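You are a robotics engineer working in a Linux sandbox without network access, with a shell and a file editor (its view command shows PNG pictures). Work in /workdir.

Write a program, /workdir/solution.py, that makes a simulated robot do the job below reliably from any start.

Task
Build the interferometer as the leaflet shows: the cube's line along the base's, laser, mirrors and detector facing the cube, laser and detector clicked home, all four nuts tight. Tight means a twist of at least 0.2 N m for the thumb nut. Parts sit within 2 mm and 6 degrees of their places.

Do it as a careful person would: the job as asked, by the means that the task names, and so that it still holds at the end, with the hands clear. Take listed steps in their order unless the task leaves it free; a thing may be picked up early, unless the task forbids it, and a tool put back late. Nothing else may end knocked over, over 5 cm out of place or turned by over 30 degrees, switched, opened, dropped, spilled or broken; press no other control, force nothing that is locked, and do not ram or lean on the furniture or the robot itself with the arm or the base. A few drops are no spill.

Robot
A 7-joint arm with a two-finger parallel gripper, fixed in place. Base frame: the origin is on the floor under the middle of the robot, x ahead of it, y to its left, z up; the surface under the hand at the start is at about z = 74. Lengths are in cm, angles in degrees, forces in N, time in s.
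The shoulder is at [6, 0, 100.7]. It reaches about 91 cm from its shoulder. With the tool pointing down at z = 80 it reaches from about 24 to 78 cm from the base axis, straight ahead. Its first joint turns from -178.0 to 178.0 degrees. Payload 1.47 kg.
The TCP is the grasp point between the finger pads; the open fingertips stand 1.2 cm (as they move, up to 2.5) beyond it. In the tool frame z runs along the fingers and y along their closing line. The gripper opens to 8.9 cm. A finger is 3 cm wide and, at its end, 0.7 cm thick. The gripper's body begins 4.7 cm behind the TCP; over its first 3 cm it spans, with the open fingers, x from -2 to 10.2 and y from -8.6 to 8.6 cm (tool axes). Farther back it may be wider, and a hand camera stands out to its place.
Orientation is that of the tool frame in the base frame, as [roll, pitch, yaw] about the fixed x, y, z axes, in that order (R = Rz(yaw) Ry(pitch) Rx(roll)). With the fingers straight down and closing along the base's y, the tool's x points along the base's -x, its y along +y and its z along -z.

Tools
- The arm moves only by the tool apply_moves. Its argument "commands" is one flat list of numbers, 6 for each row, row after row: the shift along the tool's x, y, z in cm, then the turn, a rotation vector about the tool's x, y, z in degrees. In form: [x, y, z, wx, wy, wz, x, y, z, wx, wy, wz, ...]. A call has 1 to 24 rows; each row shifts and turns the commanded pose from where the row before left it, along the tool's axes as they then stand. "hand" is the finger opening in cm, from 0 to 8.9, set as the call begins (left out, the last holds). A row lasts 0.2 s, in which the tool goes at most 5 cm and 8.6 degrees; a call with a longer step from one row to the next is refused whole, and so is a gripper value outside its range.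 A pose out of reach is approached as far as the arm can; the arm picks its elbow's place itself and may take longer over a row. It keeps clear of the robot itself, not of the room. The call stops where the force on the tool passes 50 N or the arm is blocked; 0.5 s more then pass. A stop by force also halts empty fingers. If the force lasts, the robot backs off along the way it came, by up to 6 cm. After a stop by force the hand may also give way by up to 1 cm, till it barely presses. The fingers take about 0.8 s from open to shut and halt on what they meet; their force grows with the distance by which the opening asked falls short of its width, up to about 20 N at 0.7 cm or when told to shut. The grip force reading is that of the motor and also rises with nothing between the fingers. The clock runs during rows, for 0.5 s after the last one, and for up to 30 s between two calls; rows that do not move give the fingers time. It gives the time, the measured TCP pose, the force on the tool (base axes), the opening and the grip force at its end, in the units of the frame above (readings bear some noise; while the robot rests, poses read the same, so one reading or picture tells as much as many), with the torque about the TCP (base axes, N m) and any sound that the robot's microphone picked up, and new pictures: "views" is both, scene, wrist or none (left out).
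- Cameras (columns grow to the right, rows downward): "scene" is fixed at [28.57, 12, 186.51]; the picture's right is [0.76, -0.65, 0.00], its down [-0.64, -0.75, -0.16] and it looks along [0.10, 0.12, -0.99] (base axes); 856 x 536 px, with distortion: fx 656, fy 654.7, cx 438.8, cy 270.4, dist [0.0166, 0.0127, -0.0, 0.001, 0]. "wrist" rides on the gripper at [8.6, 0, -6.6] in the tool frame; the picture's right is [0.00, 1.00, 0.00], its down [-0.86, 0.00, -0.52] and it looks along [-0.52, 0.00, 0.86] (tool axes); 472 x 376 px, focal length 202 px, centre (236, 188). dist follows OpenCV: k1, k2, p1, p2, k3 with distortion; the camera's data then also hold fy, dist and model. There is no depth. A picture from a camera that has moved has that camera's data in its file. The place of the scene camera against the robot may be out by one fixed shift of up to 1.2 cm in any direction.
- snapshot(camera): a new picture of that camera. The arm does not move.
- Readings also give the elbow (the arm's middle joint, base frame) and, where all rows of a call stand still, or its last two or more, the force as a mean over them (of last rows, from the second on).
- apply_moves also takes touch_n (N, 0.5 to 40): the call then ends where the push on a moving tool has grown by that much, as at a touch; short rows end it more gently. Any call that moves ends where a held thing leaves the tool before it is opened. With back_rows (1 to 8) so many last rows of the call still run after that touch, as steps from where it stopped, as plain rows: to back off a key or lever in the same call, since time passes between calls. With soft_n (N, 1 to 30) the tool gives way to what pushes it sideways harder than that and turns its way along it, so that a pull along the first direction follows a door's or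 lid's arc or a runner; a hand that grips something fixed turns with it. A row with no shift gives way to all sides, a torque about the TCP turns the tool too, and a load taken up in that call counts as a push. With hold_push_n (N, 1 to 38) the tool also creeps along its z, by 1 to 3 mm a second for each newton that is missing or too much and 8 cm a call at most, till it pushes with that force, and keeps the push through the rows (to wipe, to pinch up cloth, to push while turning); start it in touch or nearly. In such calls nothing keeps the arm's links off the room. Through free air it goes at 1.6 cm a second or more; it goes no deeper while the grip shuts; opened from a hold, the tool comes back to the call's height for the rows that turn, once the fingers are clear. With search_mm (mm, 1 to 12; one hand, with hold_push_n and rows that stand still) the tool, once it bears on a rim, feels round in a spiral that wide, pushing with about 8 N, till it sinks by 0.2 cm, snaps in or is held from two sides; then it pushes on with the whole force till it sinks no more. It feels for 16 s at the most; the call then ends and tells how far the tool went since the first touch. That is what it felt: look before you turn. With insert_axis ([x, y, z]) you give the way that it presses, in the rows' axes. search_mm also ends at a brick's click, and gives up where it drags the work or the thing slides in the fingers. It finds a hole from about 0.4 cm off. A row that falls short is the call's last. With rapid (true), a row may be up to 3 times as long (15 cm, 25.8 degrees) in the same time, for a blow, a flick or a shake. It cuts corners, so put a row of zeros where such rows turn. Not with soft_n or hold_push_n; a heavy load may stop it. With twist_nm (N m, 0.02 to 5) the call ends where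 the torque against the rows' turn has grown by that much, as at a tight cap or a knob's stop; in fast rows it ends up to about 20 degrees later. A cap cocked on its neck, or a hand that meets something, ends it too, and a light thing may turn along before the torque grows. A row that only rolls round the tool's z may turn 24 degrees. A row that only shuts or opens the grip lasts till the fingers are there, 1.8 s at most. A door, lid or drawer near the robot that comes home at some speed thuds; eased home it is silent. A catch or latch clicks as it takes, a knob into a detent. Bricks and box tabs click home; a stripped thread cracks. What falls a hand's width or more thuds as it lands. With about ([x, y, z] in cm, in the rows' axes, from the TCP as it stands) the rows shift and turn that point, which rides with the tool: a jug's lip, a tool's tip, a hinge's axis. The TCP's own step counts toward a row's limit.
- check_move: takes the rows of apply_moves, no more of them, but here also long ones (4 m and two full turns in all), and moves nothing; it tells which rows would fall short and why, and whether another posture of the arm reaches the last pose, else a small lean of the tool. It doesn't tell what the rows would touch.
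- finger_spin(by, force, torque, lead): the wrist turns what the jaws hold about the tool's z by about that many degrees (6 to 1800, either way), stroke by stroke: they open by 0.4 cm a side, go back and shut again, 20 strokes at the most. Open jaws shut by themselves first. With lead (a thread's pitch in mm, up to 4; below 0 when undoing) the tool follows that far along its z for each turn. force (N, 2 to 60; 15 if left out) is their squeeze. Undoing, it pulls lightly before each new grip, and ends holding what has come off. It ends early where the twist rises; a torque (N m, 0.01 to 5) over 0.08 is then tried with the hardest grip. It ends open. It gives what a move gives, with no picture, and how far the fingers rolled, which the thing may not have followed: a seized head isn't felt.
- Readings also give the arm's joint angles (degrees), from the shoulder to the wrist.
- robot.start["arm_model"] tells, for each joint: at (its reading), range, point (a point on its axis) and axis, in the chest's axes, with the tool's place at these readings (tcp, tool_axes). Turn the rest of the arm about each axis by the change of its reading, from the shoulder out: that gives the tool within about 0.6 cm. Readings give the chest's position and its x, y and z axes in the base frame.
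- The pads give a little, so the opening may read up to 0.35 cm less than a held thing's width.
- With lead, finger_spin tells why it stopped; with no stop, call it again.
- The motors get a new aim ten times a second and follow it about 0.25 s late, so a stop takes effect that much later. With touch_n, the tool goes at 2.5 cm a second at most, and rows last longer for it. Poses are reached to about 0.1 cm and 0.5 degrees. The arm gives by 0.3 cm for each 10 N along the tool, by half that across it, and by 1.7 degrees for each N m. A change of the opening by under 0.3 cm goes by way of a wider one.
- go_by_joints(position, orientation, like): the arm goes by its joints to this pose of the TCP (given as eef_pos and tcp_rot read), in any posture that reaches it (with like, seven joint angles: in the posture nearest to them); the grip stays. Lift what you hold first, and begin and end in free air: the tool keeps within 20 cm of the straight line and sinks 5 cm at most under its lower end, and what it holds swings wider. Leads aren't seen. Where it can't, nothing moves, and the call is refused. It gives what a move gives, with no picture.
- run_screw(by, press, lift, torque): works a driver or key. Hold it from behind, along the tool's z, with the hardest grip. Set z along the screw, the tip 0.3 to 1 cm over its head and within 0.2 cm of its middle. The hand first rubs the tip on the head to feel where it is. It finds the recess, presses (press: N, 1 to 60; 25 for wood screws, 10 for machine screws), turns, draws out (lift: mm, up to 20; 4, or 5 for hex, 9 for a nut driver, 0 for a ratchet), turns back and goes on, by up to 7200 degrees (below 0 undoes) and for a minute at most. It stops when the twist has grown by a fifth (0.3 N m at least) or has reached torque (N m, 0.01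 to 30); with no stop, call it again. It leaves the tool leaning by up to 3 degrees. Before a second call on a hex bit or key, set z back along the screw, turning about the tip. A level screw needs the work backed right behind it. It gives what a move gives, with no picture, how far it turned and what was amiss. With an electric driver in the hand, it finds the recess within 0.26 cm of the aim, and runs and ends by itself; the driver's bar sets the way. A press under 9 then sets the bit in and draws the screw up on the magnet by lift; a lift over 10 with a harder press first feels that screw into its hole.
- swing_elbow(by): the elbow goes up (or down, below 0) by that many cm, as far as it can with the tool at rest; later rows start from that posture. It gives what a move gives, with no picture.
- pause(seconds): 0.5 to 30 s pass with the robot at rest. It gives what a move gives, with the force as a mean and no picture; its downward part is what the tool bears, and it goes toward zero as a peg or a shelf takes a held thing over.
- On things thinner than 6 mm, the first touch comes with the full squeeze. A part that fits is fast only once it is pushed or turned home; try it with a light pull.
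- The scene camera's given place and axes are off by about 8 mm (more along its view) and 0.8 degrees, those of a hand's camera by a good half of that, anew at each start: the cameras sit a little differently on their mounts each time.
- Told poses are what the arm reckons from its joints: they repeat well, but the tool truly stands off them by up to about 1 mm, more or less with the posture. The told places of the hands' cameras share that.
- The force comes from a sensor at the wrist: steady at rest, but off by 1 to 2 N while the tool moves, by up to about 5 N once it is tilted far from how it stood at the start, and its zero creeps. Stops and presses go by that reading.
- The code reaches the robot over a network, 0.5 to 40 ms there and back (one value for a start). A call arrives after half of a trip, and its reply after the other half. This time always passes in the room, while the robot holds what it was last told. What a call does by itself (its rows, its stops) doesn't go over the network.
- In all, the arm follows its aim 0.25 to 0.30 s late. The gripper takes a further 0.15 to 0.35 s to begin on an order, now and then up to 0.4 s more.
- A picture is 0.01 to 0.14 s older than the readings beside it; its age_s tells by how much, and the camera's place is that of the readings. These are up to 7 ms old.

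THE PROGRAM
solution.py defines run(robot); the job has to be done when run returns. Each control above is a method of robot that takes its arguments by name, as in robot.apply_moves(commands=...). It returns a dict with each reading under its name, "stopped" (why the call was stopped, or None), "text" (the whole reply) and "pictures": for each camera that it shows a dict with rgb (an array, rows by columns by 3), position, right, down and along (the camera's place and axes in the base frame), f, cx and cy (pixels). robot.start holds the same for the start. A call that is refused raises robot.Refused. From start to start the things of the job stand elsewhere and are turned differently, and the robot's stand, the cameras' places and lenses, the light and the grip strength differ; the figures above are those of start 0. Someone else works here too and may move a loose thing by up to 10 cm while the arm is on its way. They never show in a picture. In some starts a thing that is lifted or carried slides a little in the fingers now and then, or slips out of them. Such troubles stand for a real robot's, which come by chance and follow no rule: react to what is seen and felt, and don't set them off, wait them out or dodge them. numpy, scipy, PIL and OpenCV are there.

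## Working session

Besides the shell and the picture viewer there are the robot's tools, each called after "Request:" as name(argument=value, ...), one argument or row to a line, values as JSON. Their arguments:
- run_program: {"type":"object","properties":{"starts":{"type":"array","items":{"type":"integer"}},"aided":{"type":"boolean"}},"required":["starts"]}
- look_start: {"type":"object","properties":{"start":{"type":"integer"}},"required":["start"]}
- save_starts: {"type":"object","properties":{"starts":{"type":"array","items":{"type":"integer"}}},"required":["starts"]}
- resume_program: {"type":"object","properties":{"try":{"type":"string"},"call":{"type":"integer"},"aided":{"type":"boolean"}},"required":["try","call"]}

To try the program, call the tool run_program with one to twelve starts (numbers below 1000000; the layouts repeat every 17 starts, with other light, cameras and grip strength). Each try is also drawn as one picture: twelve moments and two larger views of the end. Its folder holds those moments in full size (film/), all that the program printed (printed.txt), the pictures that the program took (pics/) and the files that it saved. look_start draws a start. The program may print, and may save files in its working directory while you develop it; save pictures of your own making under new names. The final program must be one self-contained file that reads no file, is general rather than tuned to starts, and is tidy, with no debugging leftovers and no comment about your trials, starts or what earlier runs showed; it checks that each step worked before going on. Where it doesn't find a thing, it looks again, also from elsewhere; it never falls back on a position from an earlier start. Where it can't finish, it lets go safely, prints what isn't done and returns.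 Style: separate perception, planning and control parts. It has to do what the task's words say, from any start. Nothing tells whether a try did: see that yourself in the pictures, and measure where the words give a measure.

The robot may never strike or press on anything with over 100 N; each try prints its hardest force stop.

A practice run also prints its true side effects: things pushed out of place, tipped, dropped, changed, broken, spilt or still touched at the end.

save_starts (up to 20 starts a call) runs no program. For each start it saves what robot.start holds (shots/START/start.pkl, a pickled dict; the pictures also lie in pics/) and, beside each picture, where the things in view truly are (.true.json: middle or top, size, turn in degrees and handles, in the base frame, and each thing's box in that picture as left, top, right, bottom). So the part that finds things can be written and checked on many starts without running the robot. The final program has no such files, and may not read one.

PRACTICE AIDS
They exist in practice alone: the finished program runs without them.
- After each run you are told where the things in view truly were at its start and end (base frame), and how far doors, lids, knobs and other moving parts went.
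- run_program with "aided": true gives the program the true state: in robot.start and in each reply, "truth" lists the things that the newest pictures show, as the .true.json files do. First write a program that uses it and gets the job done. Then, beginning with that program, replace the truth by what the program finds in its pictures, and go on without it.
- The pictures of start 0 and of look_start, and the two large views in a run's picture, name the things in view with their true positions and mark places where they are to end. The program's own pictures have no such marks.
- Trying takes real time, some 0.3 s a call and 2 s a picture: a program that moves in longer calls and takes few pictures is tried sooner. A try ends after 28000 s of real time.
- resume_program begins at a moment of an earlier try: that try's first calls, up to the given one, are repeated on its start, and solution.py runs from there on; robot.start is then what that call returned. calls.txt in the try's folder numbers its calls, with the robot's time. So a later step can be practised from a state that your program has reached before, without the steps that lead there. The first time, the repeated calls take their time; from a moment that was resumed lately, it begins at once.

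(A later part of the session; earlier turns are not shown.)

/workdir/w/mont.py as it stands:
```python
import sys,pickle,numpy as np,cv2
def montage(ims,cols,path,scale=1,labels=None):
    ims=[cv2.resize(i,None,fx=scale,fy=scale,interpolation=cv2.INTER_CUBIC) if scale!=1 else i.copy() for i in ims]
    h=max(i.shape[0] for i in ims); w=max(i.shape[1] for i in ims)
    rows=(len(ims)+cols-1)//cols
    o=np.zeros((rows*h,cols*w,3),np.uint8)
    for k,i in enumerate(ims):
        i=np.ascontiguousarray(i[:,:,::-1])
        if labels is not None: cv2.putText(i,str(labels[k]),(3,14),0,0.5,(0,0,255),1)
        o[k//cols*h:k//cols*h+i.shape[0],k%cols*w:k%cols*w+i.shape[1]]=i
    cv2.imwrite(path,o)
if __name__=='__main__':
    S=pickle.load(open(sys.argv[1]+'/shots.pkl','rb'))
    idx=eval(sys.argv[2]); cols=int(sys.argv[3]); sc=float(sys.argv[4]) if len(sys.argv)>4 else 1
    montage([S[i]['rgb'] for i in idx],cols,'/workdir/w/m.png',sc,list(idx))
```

```bash
cd /workdir && cat src/50_build.py dev/main.py && cat w/common.py w/tr.sh w/mk.sh
```

```text
class Builder:
    """Carries out the leaflet's steps."""

    CALIBRATION_VIEWS = [(0, 2, 20, -25), (0, 13, 15, 18), (80, 7, 17, 0), (155, 7, 17, 0),
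                         (90, 0, 19, -30), (-80, 13, 15, 18), (-155, 7, 17, 0), (-90, 0, 19, -30)]
    SURVEYS = [[(45, 10), (42, -12), (24, -12), (25, 10), (6, -12), (0, 10), (-12, -12), (-25, 10), (-30, -12),
                (-48, -12), (-45, 10)],
               [(52, -14), (50, 6), (36, 22), (33, -3), (33, -18), (15, -18), (14, 6), (-3, -18), (-14, 6),
                (-21, -18), (-39, -18), (-35, 0), (-36, 22), (-52, 4), (-54, -14)]]

    def __init__(self, robot):
        self.arm = Arm(robot)
        self.world = self.planner = None
        self.held = None            # the transfer under way
        self.seated = {}            # step -> thing
        self.surveys = 0

    # ---- getting about

    def travel(self, goal):
        """Takes the tool, with what it holds, over everything to the pose."""
        arm, held = self.arm, self.held
        solids = hand_solids(arm.width) + [CAMERA_POD]
        if held:
            solids += Thing(held.thing.kind, held.grasp.tool.inv()).solids
        risen, path, sunk = self.planner.route(arm.tool, arm.joints, goal, Boxes(solids), held and held.thing)
        if arm.tool.gap(risen)[0] > 0.2:
            arm.move(risen)
        arm.swing_along(path, sunk)
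        if sunk.gap(goal)[0] > 0.2:
            arm.move(goal, 1.5, touch_n=12) if held else arm.move(goal, 1.5)

    def look_from_above(self, eye, heading, lean):
        """A picture from high over everything, from as near that place as the arm reaches; None if it does not."""
        kinematics, R = self.arm.kinematics, hand_down(heading, lean)
        outward = unit((eye - kinematics.shoulder) * (1, 1, 0)) * np.sign(apart(eye, kinematics.shoulder) - 50)
        for back in range(0, 24, 2):
            tool = Pose(eye - back * outward - R @ CAMERA_SEAT, R)
            q = kinematics.posture(tool)
            if q is not None:
                try:
                    self.travel(tool) if self.world else self.arm.swing_to(tool, q)
                except Trouble as trouble:
                    print(f"Skipping a view: {trouble}.")
                    return None
                return self.arm.look()
        return None

    def look_round(self, point, count=3, distance=5.5, first=0):
        """Close pictures of a point from different sides."""
        tools = self.planner.viewpoints(point, count, distance, first)
        if self.arm.tool.gap(tools[-1])[1] < self.arm.tool.gap(tools[0])[1]:
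            tools.reverse()
        views = []
        for tool in tools:
            self.travel(tool)
            if self.arm.width < WIDE_OPEN - 0.4:
                self.arm.set_hand(WIDE_OPEN)
            views.append(self.arm.look())
        return views

    # ---- finding things

    def find_base(self):
        """Finds the base and, from its dots, the camera's true seat and the bench's height."""
        arm = self.arm
        view = View(arm.reply["pictures"]["wrist"], arm.tool, arm.width, arm.optics)
        for azimuth in (20, -20, 60, -60, 0, 40, -40, None):
            likeness, pose = spot_base(view, NOMINAL_TABLE) if view else (0, None)
            if likeness > 0.45:
                views = [self.look_from_above(pose.p + turn(EZ, heading) @ (back, 0, height), heading, lean)
                         for side, back, height, lean in self.CALIBRATION_VIEWS
                         for heading in [arm.kinematics.azimuth(pose.p) + side]]
                views = [view for view in views if view]
                try:
                    pose = calibrate(views, pose, arm.optics)
                    arm.optics.balance = white_balance(views, pose)
                    self.world = World(pose)
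                    self.planner = Planner(arm.kinematics, self.world)
                    track_base(self.world, views)
                    return
                except Trouble as trouble:
                    print(f"Looking further for the base: {trouble}.")
            if azimuth is not None:
                eye = arm.kinematics.shoulder * (1, 1, 0) + turn(EZ, azimuth) @ (55, 0, NOMINAL_TABLE + 38)
                view = self.look_from_above(eye, azimuth, -25)
        raise Trouble("the base was not found")

    def survey(self):
        """Looks over the whole bench, from other places than the last time, and maps it anew."""
        world = self.world
        eyes = [world.base.pose((x, y, 25 - 3 * (self.surveys % 3))) for x, y in self.SURVEYS[self.surveys % 2]]
        views = [self.look_from_above(eye, self.arm.kinematics.azimuth(eye), -25) for eye in eyes]
        views = [view for view in views if view]
        if not self.surveys:
            world.outline = bench_outline(views, world)
        self.surveys += 1
        map_bench(world, views)

    def inspect(self, point, kind):
        """Looks closely at a place; returns the thing of that kind which is there, if any."""
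        world = self.world
        if kind in (WALL, LID):
            thing = world.loose(kind)[0]
            match = refit(thing, self.look_round(thing.pose.p, 3, 14 if kind is WALL else 9), world, 1.0)
            debug("large", kind.name, thing.pose.local(match.pose.p), f"q{match.quality:.2f} e{match.edges:.2f}")
            if match.quality > 0.25 and match.edges > 0.25:
                thing.pose = match.pose
                return thing
            world.things.remove(thing)
            return None
        point = np.r_[point[:2], world.support(point) + 1.3]
        views = self.look_round(point)
        identify(world, views, point, 6.5, exact=True)
        near = [thing for thing in world.loose(kind) if apart(thing.pose.p, point) < 3]
        return max(near, key=lambda thing: thing.weight, default=None)

    def search_round(self, point):
        """A wider look round a place where a thing was lost."""
        point = np.r_[point[:2], self.world.table + 1.3]
        identify(self.world, self.look_round(point, 3, 14), point, 14)

    def locate(self, kind):
        """A thing of that kind, just seen from close by."""
        world = self.world
        for _ in range(3):
            for _ in range(6):
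                believed = sorted(world.loose(kind), key=lambda thing: -thing.weight)
                leads = believed + sorted((lead for lead in world.leads if lead.kind is kind), key=lambda lead: -lead.weight)
                if not leads:
                    break
                thing = self.inspect(leads[0].pose.p, kind)
                if thing:
                    return thing
                if believed and kind in SMALL_KINDS:
                    self.search_round(leads[0].pose.p)
            print(f"The {kind.name} is not where it was thought to be; looking over the bench again.")
            self.survey()
        raise Lost(f"the {kind.name} was not found")

    # ---- handling things

    def pick(self, transfer):
        """Takes the thing, after a last look that it still lies there, and lifts it off."""
        arm, thing, grasp = self.arm, transfer.thing, transfer.grasp
        tool = thing.pose @ grasp.tool
        self.travel(tool.shifted(-tool.R[:, 2] * Planner.APPROACH))
        match = refit(thing, [arm.look()], self.world)
        debug("last look", match.pose.p - thing.pose.p, f"{match.pose.gap(thing.pose)[1]:.1f} q{match.quality:.2f} e{match.edges:.2f}")
        if match.quality < 0.08 or match.edges < 0.2 or match.pose.gap(thing.pose)[0] > 0.35:
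            raise Trouble(f"the {thing.kind.name} is no longer where it was")
        arm.set_hand(grasp.opening)
        if arm.glide(tool, 0.5, touch_n=5):
            debug(arm.reply["text"])
            arm.glide(tool.shifted(-tool.R[:, 2] * Planner.APPROACH))
            raise Trouble(f"the fingers met something on their way to the {thing.kind.name}")
        debug("at grasp", arm.tool.p - tool.p, arm.reply["ft_force"])
        arm.set_hand(0)
        debug("closed", arm.width, grasp.width, arm.reply["finger_force"], arm.reply["ft_force"])
        if abs(arm.width + 0.1 - grasp.width) > 0.35:
            arm.set_hand(grasp.opening)
            arm.glide(tool.shifted(-tool.R[:, 2] * Planner.APPROACH))
            raise Trouble(f"the fingers did not close on the {thing.kind.name} as they should")
        self.held = transfer
        arm.move(arm.tool.raised(2.5), 0.5)
        debug("lifted", arm.width, arm.reply["ft_force"], arm.reply["wrist_torque"])

    def check_grip(self):
        """Looks how the thing sits in the fingers, and returns that picture."""
        held, view = self.held, self.arm.look()
        if self.arm.width < held.grasp.width - 0.6:
            raise Trouble(f"the {held.thing.kind.name} has slipped out")
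        match = find_in_hand(held.thing, view.tool @ held.grasp.tool.inv(), view, self.world)
        held.grasp = replace(held.grasp, tool=match.pose.inv() @ view.tool)
        held.thing.pose = match.pose
        return view

    def let_go(self):
        """Opens a little and draws the fingers back."""
        arm, held = self.arm, self.held
        held.thing.pose, self.held = arm.tool @ held.grasp.tool.inv(), None
        arm.set_hand(held.grasp.width + 0.7)
        arm.move(arm.tool.shifted(-arm.tool.R[:, 2] * 2), 0.5)
        arm.move(arm.tool.shifted(-arm.tool.R[:, 2] * (Planner.APPROACH - 2)))

    def put_down(self):
        arm, held = self.arm, self.held
        self.travel(held.goal.raised(3) @ held.grasp.tool)
        self.check_grip()
        arm.move(held.goal.raised(0.8) @ held.grasp.tool, 0.6)
        arm.glide(held.goal.raised(-0.5) @ held.grasp.tool, 0.08, touch_n=3)
        debug("put down", (arm.tool @ held.grasp.tool.inv()).p - held.goal.p, arm.reply["ft_force"], arm.reply["stopped"])
        self.let_go()

    def aim(self, seat, height):
        """Holds the thing that high over its seat, by what the camera shows of both."""
        arm, held, world = self.arm, self.held, self.world

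        def tool_over_seat():
            goal = min(twins(held.thing.kind, world.base.pose @ seat), key=lambda twin: twin.gap(held.goal)[1])
            if not held.thing.kind.period:
                now = arm.tool @ held.grasp.tool.inv()
                goal = Pose(goal.p, swing(now.R[:, 2], EZ) @ now.R)
            return goal.raised(height) @ held.grasp.tool

        arm.move(tool_over_seat(), 0.8, touch_n=8)
        track_base(world, [self.check_grip()])
        arm.move(tool_over_seat(), 0.8)
        return tool_over_seat().raised(-height)

    def insert(self, seat):
        """Lowers the held thing into or onto its seat and lets go."""
        arm, held = self.arm, self.held
        kind = held.thing.kind
        entry = ENTRY_HEIGHTS.get(kind, RIM)
        clear = max(entry + 1.5, STUD_TOP - (seat.p[2] - kind.half[2]) + 0.8 if kind is WALL else 3.6 * (kind not in ENTRY_HEIGHTS))
        self.travel(held.goal.raised(clear) @ held.grasp.tool)
        self.aim(seat, clear)
        home = self.aim(seat, entry + 0.5)
        stopped = arm.glide(home.raised(-0.25), 0.1, touch_n=4)
        debug("lowered", arm.tool.p - home.p, arm.reply["ft_force"], stopped)
        for _ in range(2):
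            if arm.tool.p[2] - home.p[2] > 0.22 and kind is not NUT:
                arm.press(8, 3)
                debug("searched", arm.tool.p - home.p)
                arm.glide(arm.tool.raised(home.p[2] - arm.tool.p[2] - 0.25), 0.1, touch_n=4)
        if kind is NUT:
            for _ in range(4):
                arm.call("finger_spin", by=1800, torque=0.3, lead=1.0)
                arm.aim = arm.tool
                debug("spun", arm.tool.p - home.p)
                if "twist" in arm.reply["text"]:
                    break
        self.let_go()

    def is_seated(self, thing, seat):
        """Looks whether a thing sits in its seat."""
        world = self.world
        thing.built_in = True
        views = self.look_round((world.base.pose @ seat).p, 2, 5.5 if thing.kind in SMALL_KINDS else 12)
        track_base(world, views)
        goal = min(twins(thing.kind, world.base.pose @ seat), key=lambda twin: twin.gap(thing.pose)[1])
        match = polish(thing.kind, goal, [Sight(view, world, [thing]) for view in views])
        distance, angle = match.pose.gap(goal)
        debug("seated?", goal.local(match.pose.p), f"{angle:.1f} t{match.pose.tilt:.1f} q{match.quality:.2f} e{match.edges:.2f}")
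        thing.pose, thing.built_in = goal, True
        return True

    def recover(self):
        """After a mishap: sets down what is still held, or looks for what was lost."""
        if self.held:
            raise Lost("mishap")

    def install(self, step):
        kind, seat = STEPS[step]
        for _ in range(6):
            try:
                transfer = self.planner.next_transfer(self.locate(kind), seat)
                debug("plan", transfer.thing.kind.name, transfer.final, f"lean {180 - (transfer.thing.pose @ transfer.grasp.tool).tilt:.0f}",
                      f"w{transfer.grasp.width:.1f}/{transfer.grasp.opening:.1f} m{transfer.grasp.merit:.2f}", transfer.grasp.tool.p)
                self.pick(transfer)
                if not transfer.final:
                    self.put_down()
                    continue
                self.insert(seat)
                if self.is_seated(transfer.thing, seat):
                    self.seated[step] = transfer.thing
                    return
            except Trouble as trouble:
                print(f"Trying again: {trouble}.")
                self.recover()
        raise Lost(f"the {kind.name} could not be built in")

    def build(self):
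        if not self.world:
            self.find_base()
            self.survey()
        for step in range(len(STEPS)):
            if step not in self.seated:
                self.install(step)

# ---- development harness
import pickle, time, traceback, sys, base64, os
np.set_printoptions(precision=2, suppress=True, linewidth=200)
KINDS={k.name:k for k in (*SMALL_KINDS,WALL,LID,BOARD,TRAY,LEAFLET,BASE)}
LOG=[]; CALLS=[0]; STATES={}; B=[None]; T0=time.time()
TRACE=open('trace.txt','w')
def debug(*a):
    print('   #',*a,file=TRACE)
    if a[0]=='====' or str(a[0]).startswith(('====','!')): print(f'[{CALLS[0]}]',*a)
def pack(b):
    w=b.world; t=lambda x:(x.kind.name,x.pose.p,x.pose.R,x.built_in,x.weight)
    return dict(things=[t(x) for x in w.things],leads=[t(x) for x in w.leads],outline=w.outline,table=w.table,corr=(b.arm.optics.correction.p,b.arm.optics.correction.R),bal=b.arm.optics.balance,
      seated={k:w.things.index(v) for k,v in b.seated.items() if v in w.things},surveys=b.surveys,held=b.held and (w.things.index(b.held.thing) if b.held.thing in w.things else None,b.held.grasp.tool.p,b.held.grasp.tool.R,b.held.grasp.width))
def unpack_world(d):
    t=lambda x:Thing(KINDS[x[0]],Pose(x[1],x[2]),x[3],x[4]); th=[t(x) for x in d['things']]
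    w=World(th[0].pose); w.things=th; w.base=th[0]; w.leads=[t(x) for x in d['leads']]; w.outline=d['outline']; w.table=d['table']; return w
def run(robot):
    if RESUME:
        d=pickle.loads(base64.b64decode(RESUME)); robot.start.setdefault('arm_model',d['arm_model']); robot.start.setdefault('chest position',d['chest']); CALLS[0]=d['call']
    b=B[0]=Builder(robot); extra=dict(arm_model=robot.start['arm_model'],chest=robot.start['chest position'])
    if RESUME:
        b.world=unpack_world(d); b.planner=Planner(b.arm.kinematics,b.world); b.arm.optics.correction=Pose(*d['corr']); b.arm.optics.balance=d['bal']; b.seated={k:b.world.things[v] for k,v in d['seated'].items()}; b.surveys=d['surveys']
    call0,look0,inst0=Arm.call,Arm.look,Builder.install
    def call(s,c,**k):
        r=call0(s,c,**k); CALLS[0]+=1; f=sys._getframe(1); names=[]
        while f and len(names)<3 and f.f_code.co_name!='inst': names.append(f.f_code.co_name); f=f.f_back
        q=s.reply; e=s.aim.inv()@s.tool; kk={a:x for a,x in k.items() if a not in('commands','position','orientation','like')}
        extra_text=' | '.join(l for l in q['text'].split('\n') if not l.startswith(('t:','eef_pos','tcp_rot','ft_force','wrist_t','width','finger_f','joint','elbow','chest','mean force','pic','wrist')) and l.strip())
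        print(CALLS[0],'<'.join(names),kk or '',len(k.get('commands',()))//6,q['eef_pos'],'e',(s.tool.p-s.aim.p).round(2).tolist(),Rotation.from_matrix(e.R).as_rotvec(degrees=True).round(1).tolist(),'F',q.get('mean force',q['ft_force']),q['wrist_torque'],'w',q['width'],extra_text[:400],file=TRACE); return r
    def look(s):
        v=look0(s); f=sys._getframe(1); pic={k:x for k,x in s.reply['pictures']['wrist'].items() if k!='rgb'}
        LOG.append(dict(call=CALLS[0],tag=f.f_code.co_name+'<'+f.f_back.f_code.co_name,pic=pic,png=cv2.imencode('.png',v.rgb)[1],tool=(v.tool.p,v.tool.R),width=v.width,state=b.world and pack(b))); return v
    def inst(s,step):
        STATES[step]=dict(pack(s),call=CALLS[0],**extra); debug('==== step',step,STEPS[step][0].name,'t',round(s.arm.reply['t']),'real',round(time.time()-T0))
        if step>=STOP: raise Lost('stop')
        return inst0(s,step)
    Arm.call,Arm.look,Builder.install=call,look,inst
    try: EXPERIMENT(b) if EXPERIMENT else b.build()
    except Exception: print(traceback.format_exc()[-300:]); print(traceback.format_exc(),file=TRACE)
    debug('==== end t',round(b.arm.reply['t']),'real',round(time.time()-T0))
    pickle.dump(dict(log=LOG,states=STATES),open('log.pkl','wb')); TRACE.close()
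import pickle,time,sys
sys.path.insert(0,'/workdir/w')
from mont import montage
np.set_printoptions(precision=2,suppress=True,linewidth=170)
def load(s):
    d=pickle.load(open(f'/workdir/data/s{s}.pkl','rb')); o=Optics(Pose(*d['corr'])); V={}
    for l in d['log']: V.setdefault(l['tag'],[]).append(View(l['pic'],Pose(*l['tool']),l['width'],o))
    return V,Pose(*d['base']),o,d
TRUTH=pickle.load(open('/workdir/data/truth.pkl','rb'))
NAMES={'beam splitter cube':CUBE,'aperture slide':APERTURE,'lens slide':LENS,'mirror mount':MIRROR,'wave plate slide':WAVE_PLATE,'filter slide':FILTER,'drying cartridge':CARTRIDGE,'housing wall':WALL,'clear lid':LID,'corner sleeve':SLEEVE,'laser module':LASER,'detector module':DETECTOR,'thumb nut':NUT}
def truth_pose(e):
    k=NAMES[e['name']]; c=np.array(e['centre'],float)-[0,0,0.05]; y=e['yaw'] or 0
    if k is MIRROR: P=level(c,y+180); P.p+=0.2*P.R[:,0]
    elif k is DETECTOR: P=level(c,y+90); P.p-=0.1*P.R[:,0]
    elif k is LID: P=level(c,y); P.p[2]=e['foot_top_z'][0]+0.2
    else: P=level(c,y)
    return k,P
def mosaic(views,b,x0,x1,y0,y1,z,cell):
    x,y=np.meshgrid(np.arange(x0,x1,cell),np.arange(y1,y0,-cell)); g=b(np.dstack([x,y,np.full(x.shape,z)]))
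    tot=np.zeros(x.shape+(3,)); w=np.zeros(x.shape)+1e-12
    for v in views:
        k=v.sample((v.hand_depth>99).astype(np.float32),g)*(np.sum((g-v.camera.p)**2,2)/600)**-8
        tot+=k[...,None]*v.sample(v.tone,g); w+=k
    return np.clip(tot/w[...,None],0,255).astype(np.uint8)
KINDS={k.name:k for k in (CUBE,MIRROR,DETECTOR,LASER,CARTRIDGE,LENS,APERTURE,FILTER,WAVE_PLATE,SLEEVE,NUT,WALL,LID,BOARD,TRAY,LEAFLET)}
def load_world(s):
    V,b,o,d=load(s); o.balance=white_balance(V['base'],b); W=World(b); W.outline,th=pickle.load(open(f'/workdir/data/big{s}.pkl','rb'))
    W.things+=[Thing(KINDS[n],Pose(p,R)) for n,p,R in th]
    return V,W
def draw(im,v,shape,P,col=(0,255,0),sc=1,off=(0,0)):
    e=shape.edges@P.R.T; pts=e[:,0]+P.p; f=np.einsum('nkj,nj->nk',e[:,2:],unit(v.camera.p-pts))
    ok=np.where(shape.smooth,f[:,0]*f[:,1]<0,f.max(1)>0.05)
    for u,w in (v.project(pts[ok])-off+0.5)*sc-0.5:
        if 0<=u<im.shape[1]-1 and 0<=w<im.shape[0]-1: im[int(w+.5),int(u+.5)]=col
def crop(v,p,r,size=160,things=()):
    c=v.project(p); rad=r*v.f/v.camera.local(p)[2]; sc=size/(2*rad); off=c-rad
    M=np.array([[sc,0,(0.5-off[0])*sc-0.5],[0,sc,(0.5-off[1])*sc-0.5]])
    im=np.clip(cv2.warpAffine(v.tone,M,(size,size),flags=cv2.INTER_CUBIC),0,255).astype(np.uint8)
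    for sh,P,col in things: draw(im,v,sh,P,col,sc,off)
    return im
def fit_params(make,x0,inst,slack=None,reaches=(3,2,1.5,1.2,1.2),faint=7):
    """make(x)->Shape; inst=[[pose,[(view,depth)]]]. Gauss-Newton on the edge offsets, poses eliminated."""
    x=np.array(x0,float)+0.00137; n=len(x)
    for reach in reaches:
        sh=make(x); D=[]
        for k in range(n):
            for eps in (1e-4,-1e-4):
                s2=make(x+eps*np.eye(n)[k])
                if len(s2.edges)==len(sh.edges): D.append((s2.edges[:,0]-sh.edges[:,0])/eps); break
        D=np.array(D); from scipy.spatial import cKDTree; tree=cKDTree(sh.edges[:,0]); H=np.eye(n)*4; g=np.zeros(n); res=[]
        for it in inst:
            if slack is not None: it[0]=fit_edges(sh,it[0],it[1],slack,reaches=(reach,),faint=faint)[0]
            P=it[0]; J=[];O=[];Wt=[]
            for v,dep in it[1]:
                pts,ac,of,st=match_edges(v,sh,P,reach,dep)
                if not len(pts): continue
                idx=tree.query(P.local(pts))[1]; c=v.camera; lo=c.local(pts)
                sl=np.c_[ac,-(ac*lo[:,:2]).sum(1)/lo[:,2]]*v.f/lo[:,2:]@c.R.T
                J.append(np.c_[np.einsum('knj,nj->nk',D[:,idx]@P.R.T,sl),sl,np.cross(pts-P.p,sl)]); O.append(of); Wt.append(np.clip((st/faint-0.5)/1.5,0,1)/(1+(of/(0.4*reach))**2))
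            if not J: continue
            J=np.vstack(J);O=np.concatenate(O);Wt=np.concatenate(Wt); A=J.T*Wt@J; bb=J.T*Wt@O; res.append(O[Wt>0.2])
            if slack is None: H+=A[:n,:n]; g+=bb[:n]
            else:
                Ci=np.linalg.inv(A[n:,n:]+np.diag(1/np.r_[slack[:3],np.radians(slack[3:])]**2)); H+=A[:n,:n]-A[:n,n:]@Ci@A[n:,:n]; g+=bb[:n]-A[:n,n:]@Ci@bb[n:]
        x+=np.linalg.solve(H,g)
    r=np.concatenate(res); print('  x',x.round(3).tolist(),'n',len(r),'mad %.2f'%np.median(abs(r))); return x
def hd(views): return [(v,v.hand_depth) for v in views]
def load_close(s):
    L=pickle.load(open(f'/workdir/runs/005_start{s}/shots.pkl','rb')); o=Optics(); G=[]
    for p in L:
        v=View(p,Pose(p['tcp'],p['R']),p['width'],o)
        if not G or G[-1][0]!=p['tag'] or (len(G[-1][1])==4 and p['tag']!='base'): G.append((p['tag'],[]))
        G[-1][1].append(v)
    V,W=load_world(s); b=calibrate(G[0][1],W.base.pose,o); o.balance=white_balance(G[0][1],b); W.move_base(b)
    return G[1:],W
def truth_world(s):
    V,W=load_world(s); views=V['survey']+V['close']+V['base'][:2]
    try: W.things+=[Thing(KINDS[n],Pose(p,R)) for n,p,R in pickle.load(open(f'data/things{s}.pkl','rb'))]
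    except FileNotFoundError:
        S=[Sight(v,W) for v in views]; n=len(W.things)
        for e in TRUTH[s]:
            k,P=truth_pose(e)
            if k is WALL: continue
            if e['tilt']>3:
                M=examine(k,P.p,best_sights(S,P.p,3),W); P=min(M,key=lambda m:abs(m.pose.tilt-e['tilt'])//15).pose
                P.p[2]=e['foot_top_z'][0]-0.06+k.rest_height(P.R)
            W.things.append(Thing(k,P))
        for nm,p,R in pickle.load(open(f'data/small{s}.pkl','rb')):
            if nm=='nut' and all(np.linalg.norm(t.pose.p-p)>1.5 for t in W.things): W.things.append(Thing(NUT,level([p[0],p[1],W.support(p)+0.7])))
        pickle.dump([(t.kind.name,t.pose.p,t.pose.R) for t in W.things[n:]],open(f'data/things{s}.pkl','wb'))
    return W
VERBOSE=[False]
def debug(*a):
    if VERBOSE[0]: print(*a)
# usage: from w/mk.sh scripts: L=load_log(dir) ; v=view_of(entry)
def load_log(d):
    return pickle.load(open(f'/workdir/runs/{d}/log.pkl','rb'))['log']
def world_of(e):
    d=e['state']; K=dict(KINDS,base=BASE); t=lambda x:Thing(K[x[0]],Pose(x[1],x[2]),x[3],x[4]); th=[t(x) for x in d['things']]
    w=World(th[0].pose); w.things=th; w.base=th[0]; w.leads=[t(x) for x in d['leads']]; w.outline=d['outline']; w.table=d['table']; return w
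def view_of(e,st=None):
    d=st or e['state']; o=Optics(Pose(*d['corr']),d['bal']) if d else Optics()
    v=View(dict(e['pic'],rgb=cv2.imdecode(e['png'],1)),Pose(*e['tool']),e['width'],o); v.call=e['call']; v.tag=e['tag']; return v
def sheet(ims,cols,path='/workdir/w/m.png'):
    h,w=ims[0].shape[:2]; out=np.zeros((-(-len(ims)//cols)*h,cols*w,3),np.uint8)
    for k,im in enumerate(ims): out[k//cols*h:k//cols*h+h,k%cols*w:k%cols*w+w]=im
    cv2.imwrite(path,out[...,::-1])
def label(im,t):
    im=np.ascontiguousarray(im); cv2.putText(im,str(t),(2,11),cv2.FONT_HERSHEY_SIMPLEX,0.4,(255,255,0),1); return im
#!/bin/bash
# w/tr.sh run from to [width] : trace between call numbers, without swings and looks
awk -v a=$2 -v b=$3 '/^[0-9]+ /{n=$1} n>=a&&n<=b' /workdir/runs/$1/trace.txt | grep -v 'swing_to\|look<look_round\|move<travel' | sed "s/stopped in row \([0-9]*\): the force on the tool changed.*/TOUCH\1/; s/, 'insert_axis': \[[^]]*\]//; s/; the commanded pose is now the measured one/ ANCHOR/; s/-0\.0\([],]\)/0\1/g; s/ 0\.0\([],]\)/ 0\1/g; s/, /,/g" | cut -c1-${4:-230}
#!/bin/bash
export OMP_NUM_THREADS=1 OPENBLAS_NUM_THREADS=1; cd /workdir; cat src/*.py w/common.py $1 > w/t_$$.py; shift; python3 w/t_$$.py "$@"; rm w/t_$$.py
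```

```bash
cd /workdir && ls runs/ && ls runs/011_start1 && grep -n "finger_spin\|spun\|by'" runs/011_start1/trace.txt | head -8 | cut -c1-420; grep -n "heard" runs/010_start1/trace.txt | cut -c1-330 | head
```

```text
002_start1
003_start0
004_start0
005_start0
005_start1
006_start0
006_start1
006_start10
006_start11
006_start2
006_start3
006_start4
006_start5
006_start6
006_start7
006_start8
006_start9
007_start12
007_start13
007_start14
007_start15
007_start16
008_start1
009_start1
010_start1
011_start1
calls.txt
film
film.png
log.pkl
pics
printed.txt
solution.py
trace.txt
381:696 insert<install {'by': 1800, 'torque': 0.3, 'lead': 1.0} 0 [40.66, 34.86, 83.11] e [0.11, -0.09, -0.21] [0.1, -0.2, -19.8] F [-1.52, 0.48, -0.04] [0.0, -0.23, 0.0] w 0.0 fingers rolled: 160.0 | strokes: 2 | stopped: the grip shut on nothing
382:   # spun [ 0.11 -0.08  1.04]
383:697 insert<install {'by': 1800, 'torque': 0.3, 'lead': 1.0} 0 [40.66, 34.86, 83.11] e [0.0, 0.0, 0.0] [-0.0, 0.1, -0.0] F [-1.29, 0.34, -0.98] [-0.03, -0.18, -0.01] w 0.0 fingers rolled: 0.0 | strokes: 0 | stopped: the jaws are shut, and hold nothing
384:   # spun [ 0.11 -0.08  1.04]
385:698 insert<install {'by': 1800, 'torque': 0.3, 'lead': 1.0} 0 [40.66, 34.86, 83.11] e [0.0, 0.0, 0.0] [0.0, 0.0, 0.0] F [-1.3, 0.35, -0.97] [0.0, -0.2, -0.01] w 0.0 fingers rolled: 0.0 | strokes: 0 | stopped: the jaws are shut, and hold nothing
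386:   # spun [ 0.11 -0.08  1.04]
387:699 insert<install {'by': 1800, 'torque': 0.3, 'lead': 1.0} 0 [40.66, 34.86, 83.11] e [0.0, 0.0, 0.0] [0.0, 0.0, 0.0] F [-1.32, 0.29, -0.96] [-0.01, -0.19, 0.0] w 0.0 fingers rolled: 0.0 | strokes: 0 | stopped: the jaws are shut, and hold nothing
388:   # spun [ 0.11 -0.08  1.04]
222:228 glide<insert<install {'touch_n': 4} 13 [51.83, 26.82, 79.12] e [-0.03, 0.01, 0.25] [-0.2, -0.1, 0.0] F [-0.5, 0.3, -1.1] [0.01, -0.05, 0.0] w 0.99 heard: snap | stopped in row 13: the force on the tool changed by as much as was asked; the commanded pose now lies on the row's line, as far along as the tool got
278:266 insert<install {'hold_push_n': 10, 'search_mm': 3, 'insert_axis': [-0.001745328365898309, -1.2240642527361345e-16, 0.9999984769132877]} 2 [49.0, 38.01, 79.17] e [-0.03, 0.03, -0.3] [-0.2, 0.0, -0.2] F [-2.83, -1.51, 5.56] [-0.09, 0.01, 0.0] w 2.0 the tool went since the first touch: [-0.02, 0.01, -0.08] | heard: snap | s
```

View /workdir/start0/pics/000_scene.png

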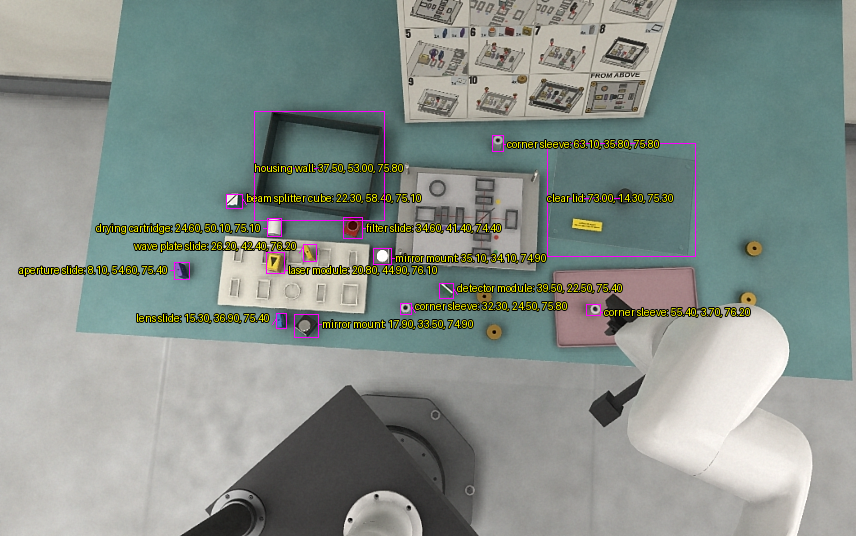

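```bash
cd /workdir && grep -h "seated?\|==== step" runs/008_start1/trace.txt runs/010_start1/trace.txt runs/011_start1/trace.txt | sed 's/   # //; s/==== step//; s/ t [0-9]* real.*//' | paste -sd' ' | sed 's/ \([0-9]* [a-z]\)/\n\1/g' | cut -c1-100 | grep seated; grep -h "last look" runs/010_start1/trace.txt runs/011_start1/trace.txt | sed 's/.*look//' | head -30; grep -h "# closed" runs/01[01]_start1/trace.txt | cut -c12-30 | paste -sd'|'
```

```text
1 mirror seated? [ 0.01  0.01 -0.09] 3.3 t3.0 q0.03 e0.58 
2 mirror seated? [ 0.   -0.04 -0.01] 0.6 t0.0 q0.02 e0.53 
3 detector seated? [ 0.07 -0.03 -0.02] 3.1 t3.0 q0.54 e0.71 
4 laser seated? [ 0.05  0.   -0.02] 0.4 t0.0 q0.89 e0.59 
5 lens seated? [-0.   -0.03 -0.05] 2.8 t0.0 q0.69 e0.54 
6 aperture seated? [ 0.02  0.01 -0.02] 0.2 t0.0 q0.90 e0.55 
7 cartridge seated? [ 0.02  0.07 -0.05] 2.9 t2.6 q0.20 e0.49 
8 filter seated? [ 0.03 -0.01 -0.  ] 0.9 t0.0 q0.69 e0.56 
9 wave plate seated? [ 0.01 -0.05  0.  ] 1.6 t0.0 q0.51 e0.56 
10 sleeve seated? [ 0.03 -0.08  0.19] 7.0 t0.0 q0.42 e0.55 
11 sleeve seated? [-0.06 -0.04  0.24] 6.9 t1.4 q0.34 e0.55 
12 sleeve seated? [-0.02  0.1   0.19] 6.9 t0.0 q0.45 e0.54 
13 sleeve seated? [-0.08 -0.01  0.19] 0.0 t0.0 q0.43 e0.54 
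14 wall seated? [-0.02 -0.06  0.08] 0.0 t0.0 q0.21 e0.60 
15 lid seated? [ 0.    0.46 -0.04] 0.0 t0.0 q0.46 e0.26 
16 nut seated? [ 0.04 -0.18 -1.03] 0.0 t0.0 q-0.97 e0.18 
17 nut seated? [-0.01  0.48 -0.57] 0.0 t12.0 q-0.73 e0.19 
18 nut seated? [-0.01 -0.04 -0.46] 73.6 t89.5 q-0.99 e0.05 
 [ 0.04 -0.02 -0.  ] 0.7 q0.55 e0.58
 [-0.03 -0.   -0.  ] 2.9 q0.13 e0.54
 [-0.03  0.05 -0.  ] 0.6 q0.57 e0.69
 [ 0.01 -0.04 -0.  ] 0.5 q0.97 e0.56
 [-0.03 -0.02 -0.  ] 0.6 q1.02 e0.66
 [ 0.    0.01 -0.  ] 2.6 q0.98 e0.65
 [ 0.02  0.01 -0.  ] 3.2 q0.99 e0.53
 [ 0.02  0.01 -0.  ] 1.1 q0.72 e0.61
 [-0.07  0.01 -0.  ] 1.7 q0.63 e0.68
 [0.04 0.02 0.  ] 1.4 q0.98 e0.74
 [-0.    0.04 -0.  ] 1.4 q0.74 e0.54
 [-0.01  0.02 -0.  ] 1.5 q0.82 e0.64
 [-0.01 -0.01 -0.  ] 0.7 q0.99 e0.73
 [ 0.01 -0.   -0.  ] 0.8 q1.01 e0.60
 [-0.    0.03 -0.  ] 8.4 q0.74 e0.61
 [-0.01  0.04 -0.  ] 1.6 q0.92 e0.64
 [-0.01 -0.01  0.  ] 0.3 q1.04 e0.73
 [0.04 0.03 0.  ] 0.2 q1.08 e0.66
 [ 0.01  0.04 -0.  ] 1.1 q0.46 e0.65
 [0.03 0.08 0.01] 0.0 q0.71 e0.41
 [-0.02  0.03  0.01] 0.0 q0.78 e0.67
 [-0.03  0.06 -0.  ] 1.3 q0.88 e0.59
 [ 0.01  0.01 -0.  ] 0.2 q0.86 e0.64
 [ 0.    0.04 -0.  ] 1.8 q0.92 e0.70
 [-0.02  0.02 -0.  ] 1.1 q0.95 e0.70
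 [-0.02  0.03 -0.  ] 1.9 q0.96 e0.65
 [-0.   -0.01  0.  ] 3.4 q0.86 e0.63
 [-0.   -0.04  0.  ] 2.8 q0.86 e0.61
 [-0.02  0.   -0.  ] 2.1 q0.95 e0.62
 [-0.02  0.03 -0.  ] 0.1 q0.94 e0.66
 2.59 2.6 27.9 [-0.| 2.59 2.6 27.9 [-0.| 0.99 0.8 28.0 [-0.| 2.0 2.0 27.7 [-0.5| 0.8 0.8 28.0 [-0.7| 2.4 2.4 27.7 [-0.4| 2.16 2.2 28.5 [-1.| 2.4 2.4 27.9 [-0.7| 2.4 2.4 28.1 [-0.7| 1.6 1.6 28.2 [-0.5| 1.6 1.6 28.4 [-0.5| 1.6 1.6 27.4 [-0.5| 1.6 1.6 28.3 [-0.4| 1.47 1.6 28.0 [-0.| 1.47 1.6 28.0 [-0.| 1.6 1.6 28.0 [-0.4| 1.6 1.6 28.0 [-0.6| 1.6 1.6 27.6 [-0.6| 1.57 1.6 27.5 [-0.| 0.32 0.4 25.9 [-0.| 2.48 2.4 28.3 [-2.| 2.43 2.5 28.1 [-1.| 2.48 2.5 28.6 [-1.| 2.48 2.5 27.9 [-1.grep: runs/008_start1/trace.txt: No such file or directory
```

```bash
cd /workdir && cat w/t_plan.py; w/tr.sh 010_start1 205 236 200
```

```text
for s in map(int,sys.argv[1:]):
    W=truth_world(s); P=Planner(Kinematics(load(s)[3]['start']),W); out=[]; t0=time.time()
    for kind,seat in STEPS:
        for it in range(4):
            if not W.loose(kind): out.append('NONE '+kind.name); break
            th=min(W.loose(kind),key=lambda t:t.pose.tilt) if it==0 else th; t=time.time()
            try: tr=P.next_transfer(th,seat)
            except Trouble as e: out.append('FAIL '+kind.name+str(W.base.pose.local(th.pose.p).round(0))); W.things.remove(th); break
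            tool=tr.thing.pose@tr.grasp.tool; ln=180-tool.tilt; ar=obstacles(W,tr.thing); g=P.room(tr.grasp,tr.thing.pose,ar)[ar.top>tr.thing.pose.p[2]-tr.thing.kind.rest_height(tr.thing.pose.R)+0.25].min()
            if not tr.final or ln>20 or g<0.3 or tr.grasp.merit<0.3 or time.time()-t>5: out.append(f'{tr.thing.kind.name[:4]} {tr.thing.pose.tilt:.0f}>{tr.goal.tilt:.0f} l{ln:.0f} m{tr.grasp.merit:.1f} {time.time()-t:.0f}s')
            tr.thing.pose=tr.goal
            if tr.final: th.built_in=True; break
        else: out.append('LOOP '+kind.name)
    print(s,round(time.time()-t0),' | '.join(out),flush=True)
   # match aperture [-19.98   8.55  -0.4 ] t0 q0.94 e0.49 w5.98 [] False
   # match wave plate [-15.91  -1.26  -0.39] t0 q0.66 e0.54 w3.83 [] False
   # match detector [-15.54   4.12  -0.42] t0 q0.62 e0.49 w3.97 [] False
   # plan detector True lean 0 w0.8/1.8 m1.40 [0.   0.   1.93]
214 look<look<pick {'views': 'wrist'} 1 [46.21,46.88,81.33] e [0.05,0.01,0.03] [0.0,-0.1,0] F [-0.32,-0.16,-0.19] [0.02,-0.09,-0.01] w 8.8 
   # last look [-0.03  0.05 -0.  ] 0.6 q0.57 e0.69
215 set_hand<pick<install {'hand': 1.8} 1 [46.21,46.88,81.33] e [0.05,0.01,0.03] [0.0,-0.1,-0.1] F [-0.37,-0.13,-0.16] [0.02,-0.07,-0.01] w 1.76 
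216 glide<pick<install {'touch_n': 5} 8 [46.19,46.88,77.34] e [0.03,0.01,0.04] [0.1,-0.1,-0.1] F [-0.6,0,-0.3] [-0.01,-0.1,-0.01] w 1.76 
   # at grasp [0.03 0.01 0.04] [-0.6,0,-0.3]
217 set_hand<pick<install {'hand': 0.0} 1 [46.19,46.88,77.33] e [0.03,0.01,0.03] [0.1,-0.1,0] F [-0.42,-0.13,-0.16] [0.0,-0.08,-0.01] w 0.99 
   # closed 0.99 0.8 28.0 [-0.4,0,-0.2]
218 glide<move<pick  6 [46.15,46.82,79.86] e [-0.04,-0.06,0.03] [-0.1,0,-0.1] F [-0.2,-0.4,-0.7] [0.05,-0.04,-0.01] w 0.99 
   # lifted 0.99 [-0.2,-0.4,-0.7] [0.05,-0.04,-0.01]
222 glide<move<aim {'touch_n': 8} 1 [51.72,26.86,82.75] e [0.03,0.01,0.03] [-0.2,-0.1,0.2] F [-0.54,-0.06,-0.37] [0.02,-0.04,-0.01] w 0.99 
223 look<look<check_grip {'views': 'wrist'} 1 [51.72,26.86,82.75] e [0.03,0.01,0.03] [-0.2,-0.1,0.2] F [-0.54,-0.07,-0.33] [0.03,-0.07,-0.01] w 0.99 
   # hand [-0.03  0.04 -0.  ] [0.01 0.01 0.06] q0.02 e0.50
   # hand [-0.17  0.1   0.42] [0.03 8.49 0.7 ] q0.14 e0.52
   # base [0.08 0.04 0.  ] -0.14 e0.70
224 glide<move<aim  1 [51.87,26.86,82.76] e [0.06,0.03,0.04] [-0.2,-0.1,0.1] F [-0.6,-0.3,-0.3] [0.04,-0.12,-0.01] w 0.99 
225 glide<move<aim {'touch_n': 8} 4 [51.86,26.82,80.12] e [0.05,-0.01,0] [-0.2,-0.1,0.1] F [-0.4,0.1,-0.3] [0.0,-0.07,-0.01] w 0.99 
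226 look<look<check_grip {'views': 'wrist'} 1 [51.85,26.82,80.13] e [0.04,-0.01,0.01] [-0.2,-0.1,0.1] F [-0.48,-0.09,-0.33] [0.02,-0.12,0] w 0.99 
   # hand [-0.06  0.01 -0.  ] [0.   0.01 0.03] q0.05 e0.49
   # hand [-0.05  0.04  0.58] [ 0.05 14.57 -0.02] q0.11 e0.53
   # base [0.01 0.03 0.  ] -0.14 e0.62
227 glide<move<aim  1 [51.86,26.82,80.13] e [0,0.01,0.01] [-0.2,-0.1,0] F [-0.6,0.1,-0.3] [-0.01,-0.11,-0.01] w 0.99 
228 glide<insert<install {'touch_n': 4} 13 [51.83,26.82,79.12] e [-0.03,0.01,0.25] [-0.2,-0.1,0] F [-0.5,0.3,-1.1] [0.01,-0.05,0] w 0.99 heard: snap | TOUCH13
   # lowered [-0.03  0.01 -0.  ] [-0.5,0.3,-1.1] TOUCH13
229 insert<install {'hold_push_n': 8} 5 [51.84,26.83,79.12] e [-0.02,0.02,0] [-0.3,-0.1,0] F [-4.61,-2.2,7.47] [-0.06,0.05,-0.01] w 0.99 
230 insert<install {'hold_push_n': 14} 5 [51.84,26.83,79.12] e [-0.02,0.02,0] [-0.3,-0.1,0] F [-7.29,-3.8,13.41] [-0.12,0.19,-0.01] w 0.99 
231 insert<install {'hold_push_n': 20} 5 [51.84,26.83,79.12] e [-0.02,0.02,0] [-0.3,-0.1,0] F [-10.09,-5.5,19.36] [-0.15,0.24,-0.01] w 0.99 
232 insert<install {'hold_push_n': 26} 5 [51.84,26.83,79.12] e [-0.02,0.02,0] [-0.2,-0.1,0] F [-12.82,-7.12,25.09] [-0.14,0.25,0] w 0.99 
   # pressed [-0.02  0.02 -0.  ]
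233 set_hand<let_go<insert {'hand': 1.5} 1 [51.83,26.82,79.12] e [-0.03,0.01,0] [-0.2,-0.1,0] F [-0.53,-0.06,-0.13] [0.0,-0.1,-0.01] w 1.47 
234 glide<move<let_go  5 [51.86,26.85,79.64] e [0.02,0.03,-1.48] [0.0,0,0] F [-0.1,-0.4,-0.1] [0.05,-0.04,-0.02] w 1.47 
235 glide<move<let_go  3 [51.81,26.82,81.16] e [-0.03,0,0.04] [0.0,0,0] F [-0.5,0.1,-0.3] [-0.01,-0.09,-0.02] w 1.47 
236 glide<move<let_go  2 [51.85,26.87,83.21] e [0.03,0.05,0.05] [0.0,0,0] F [-0.3,-0.1,-0.4] [0.01,-0.06,-0.02] w 1.47 
```

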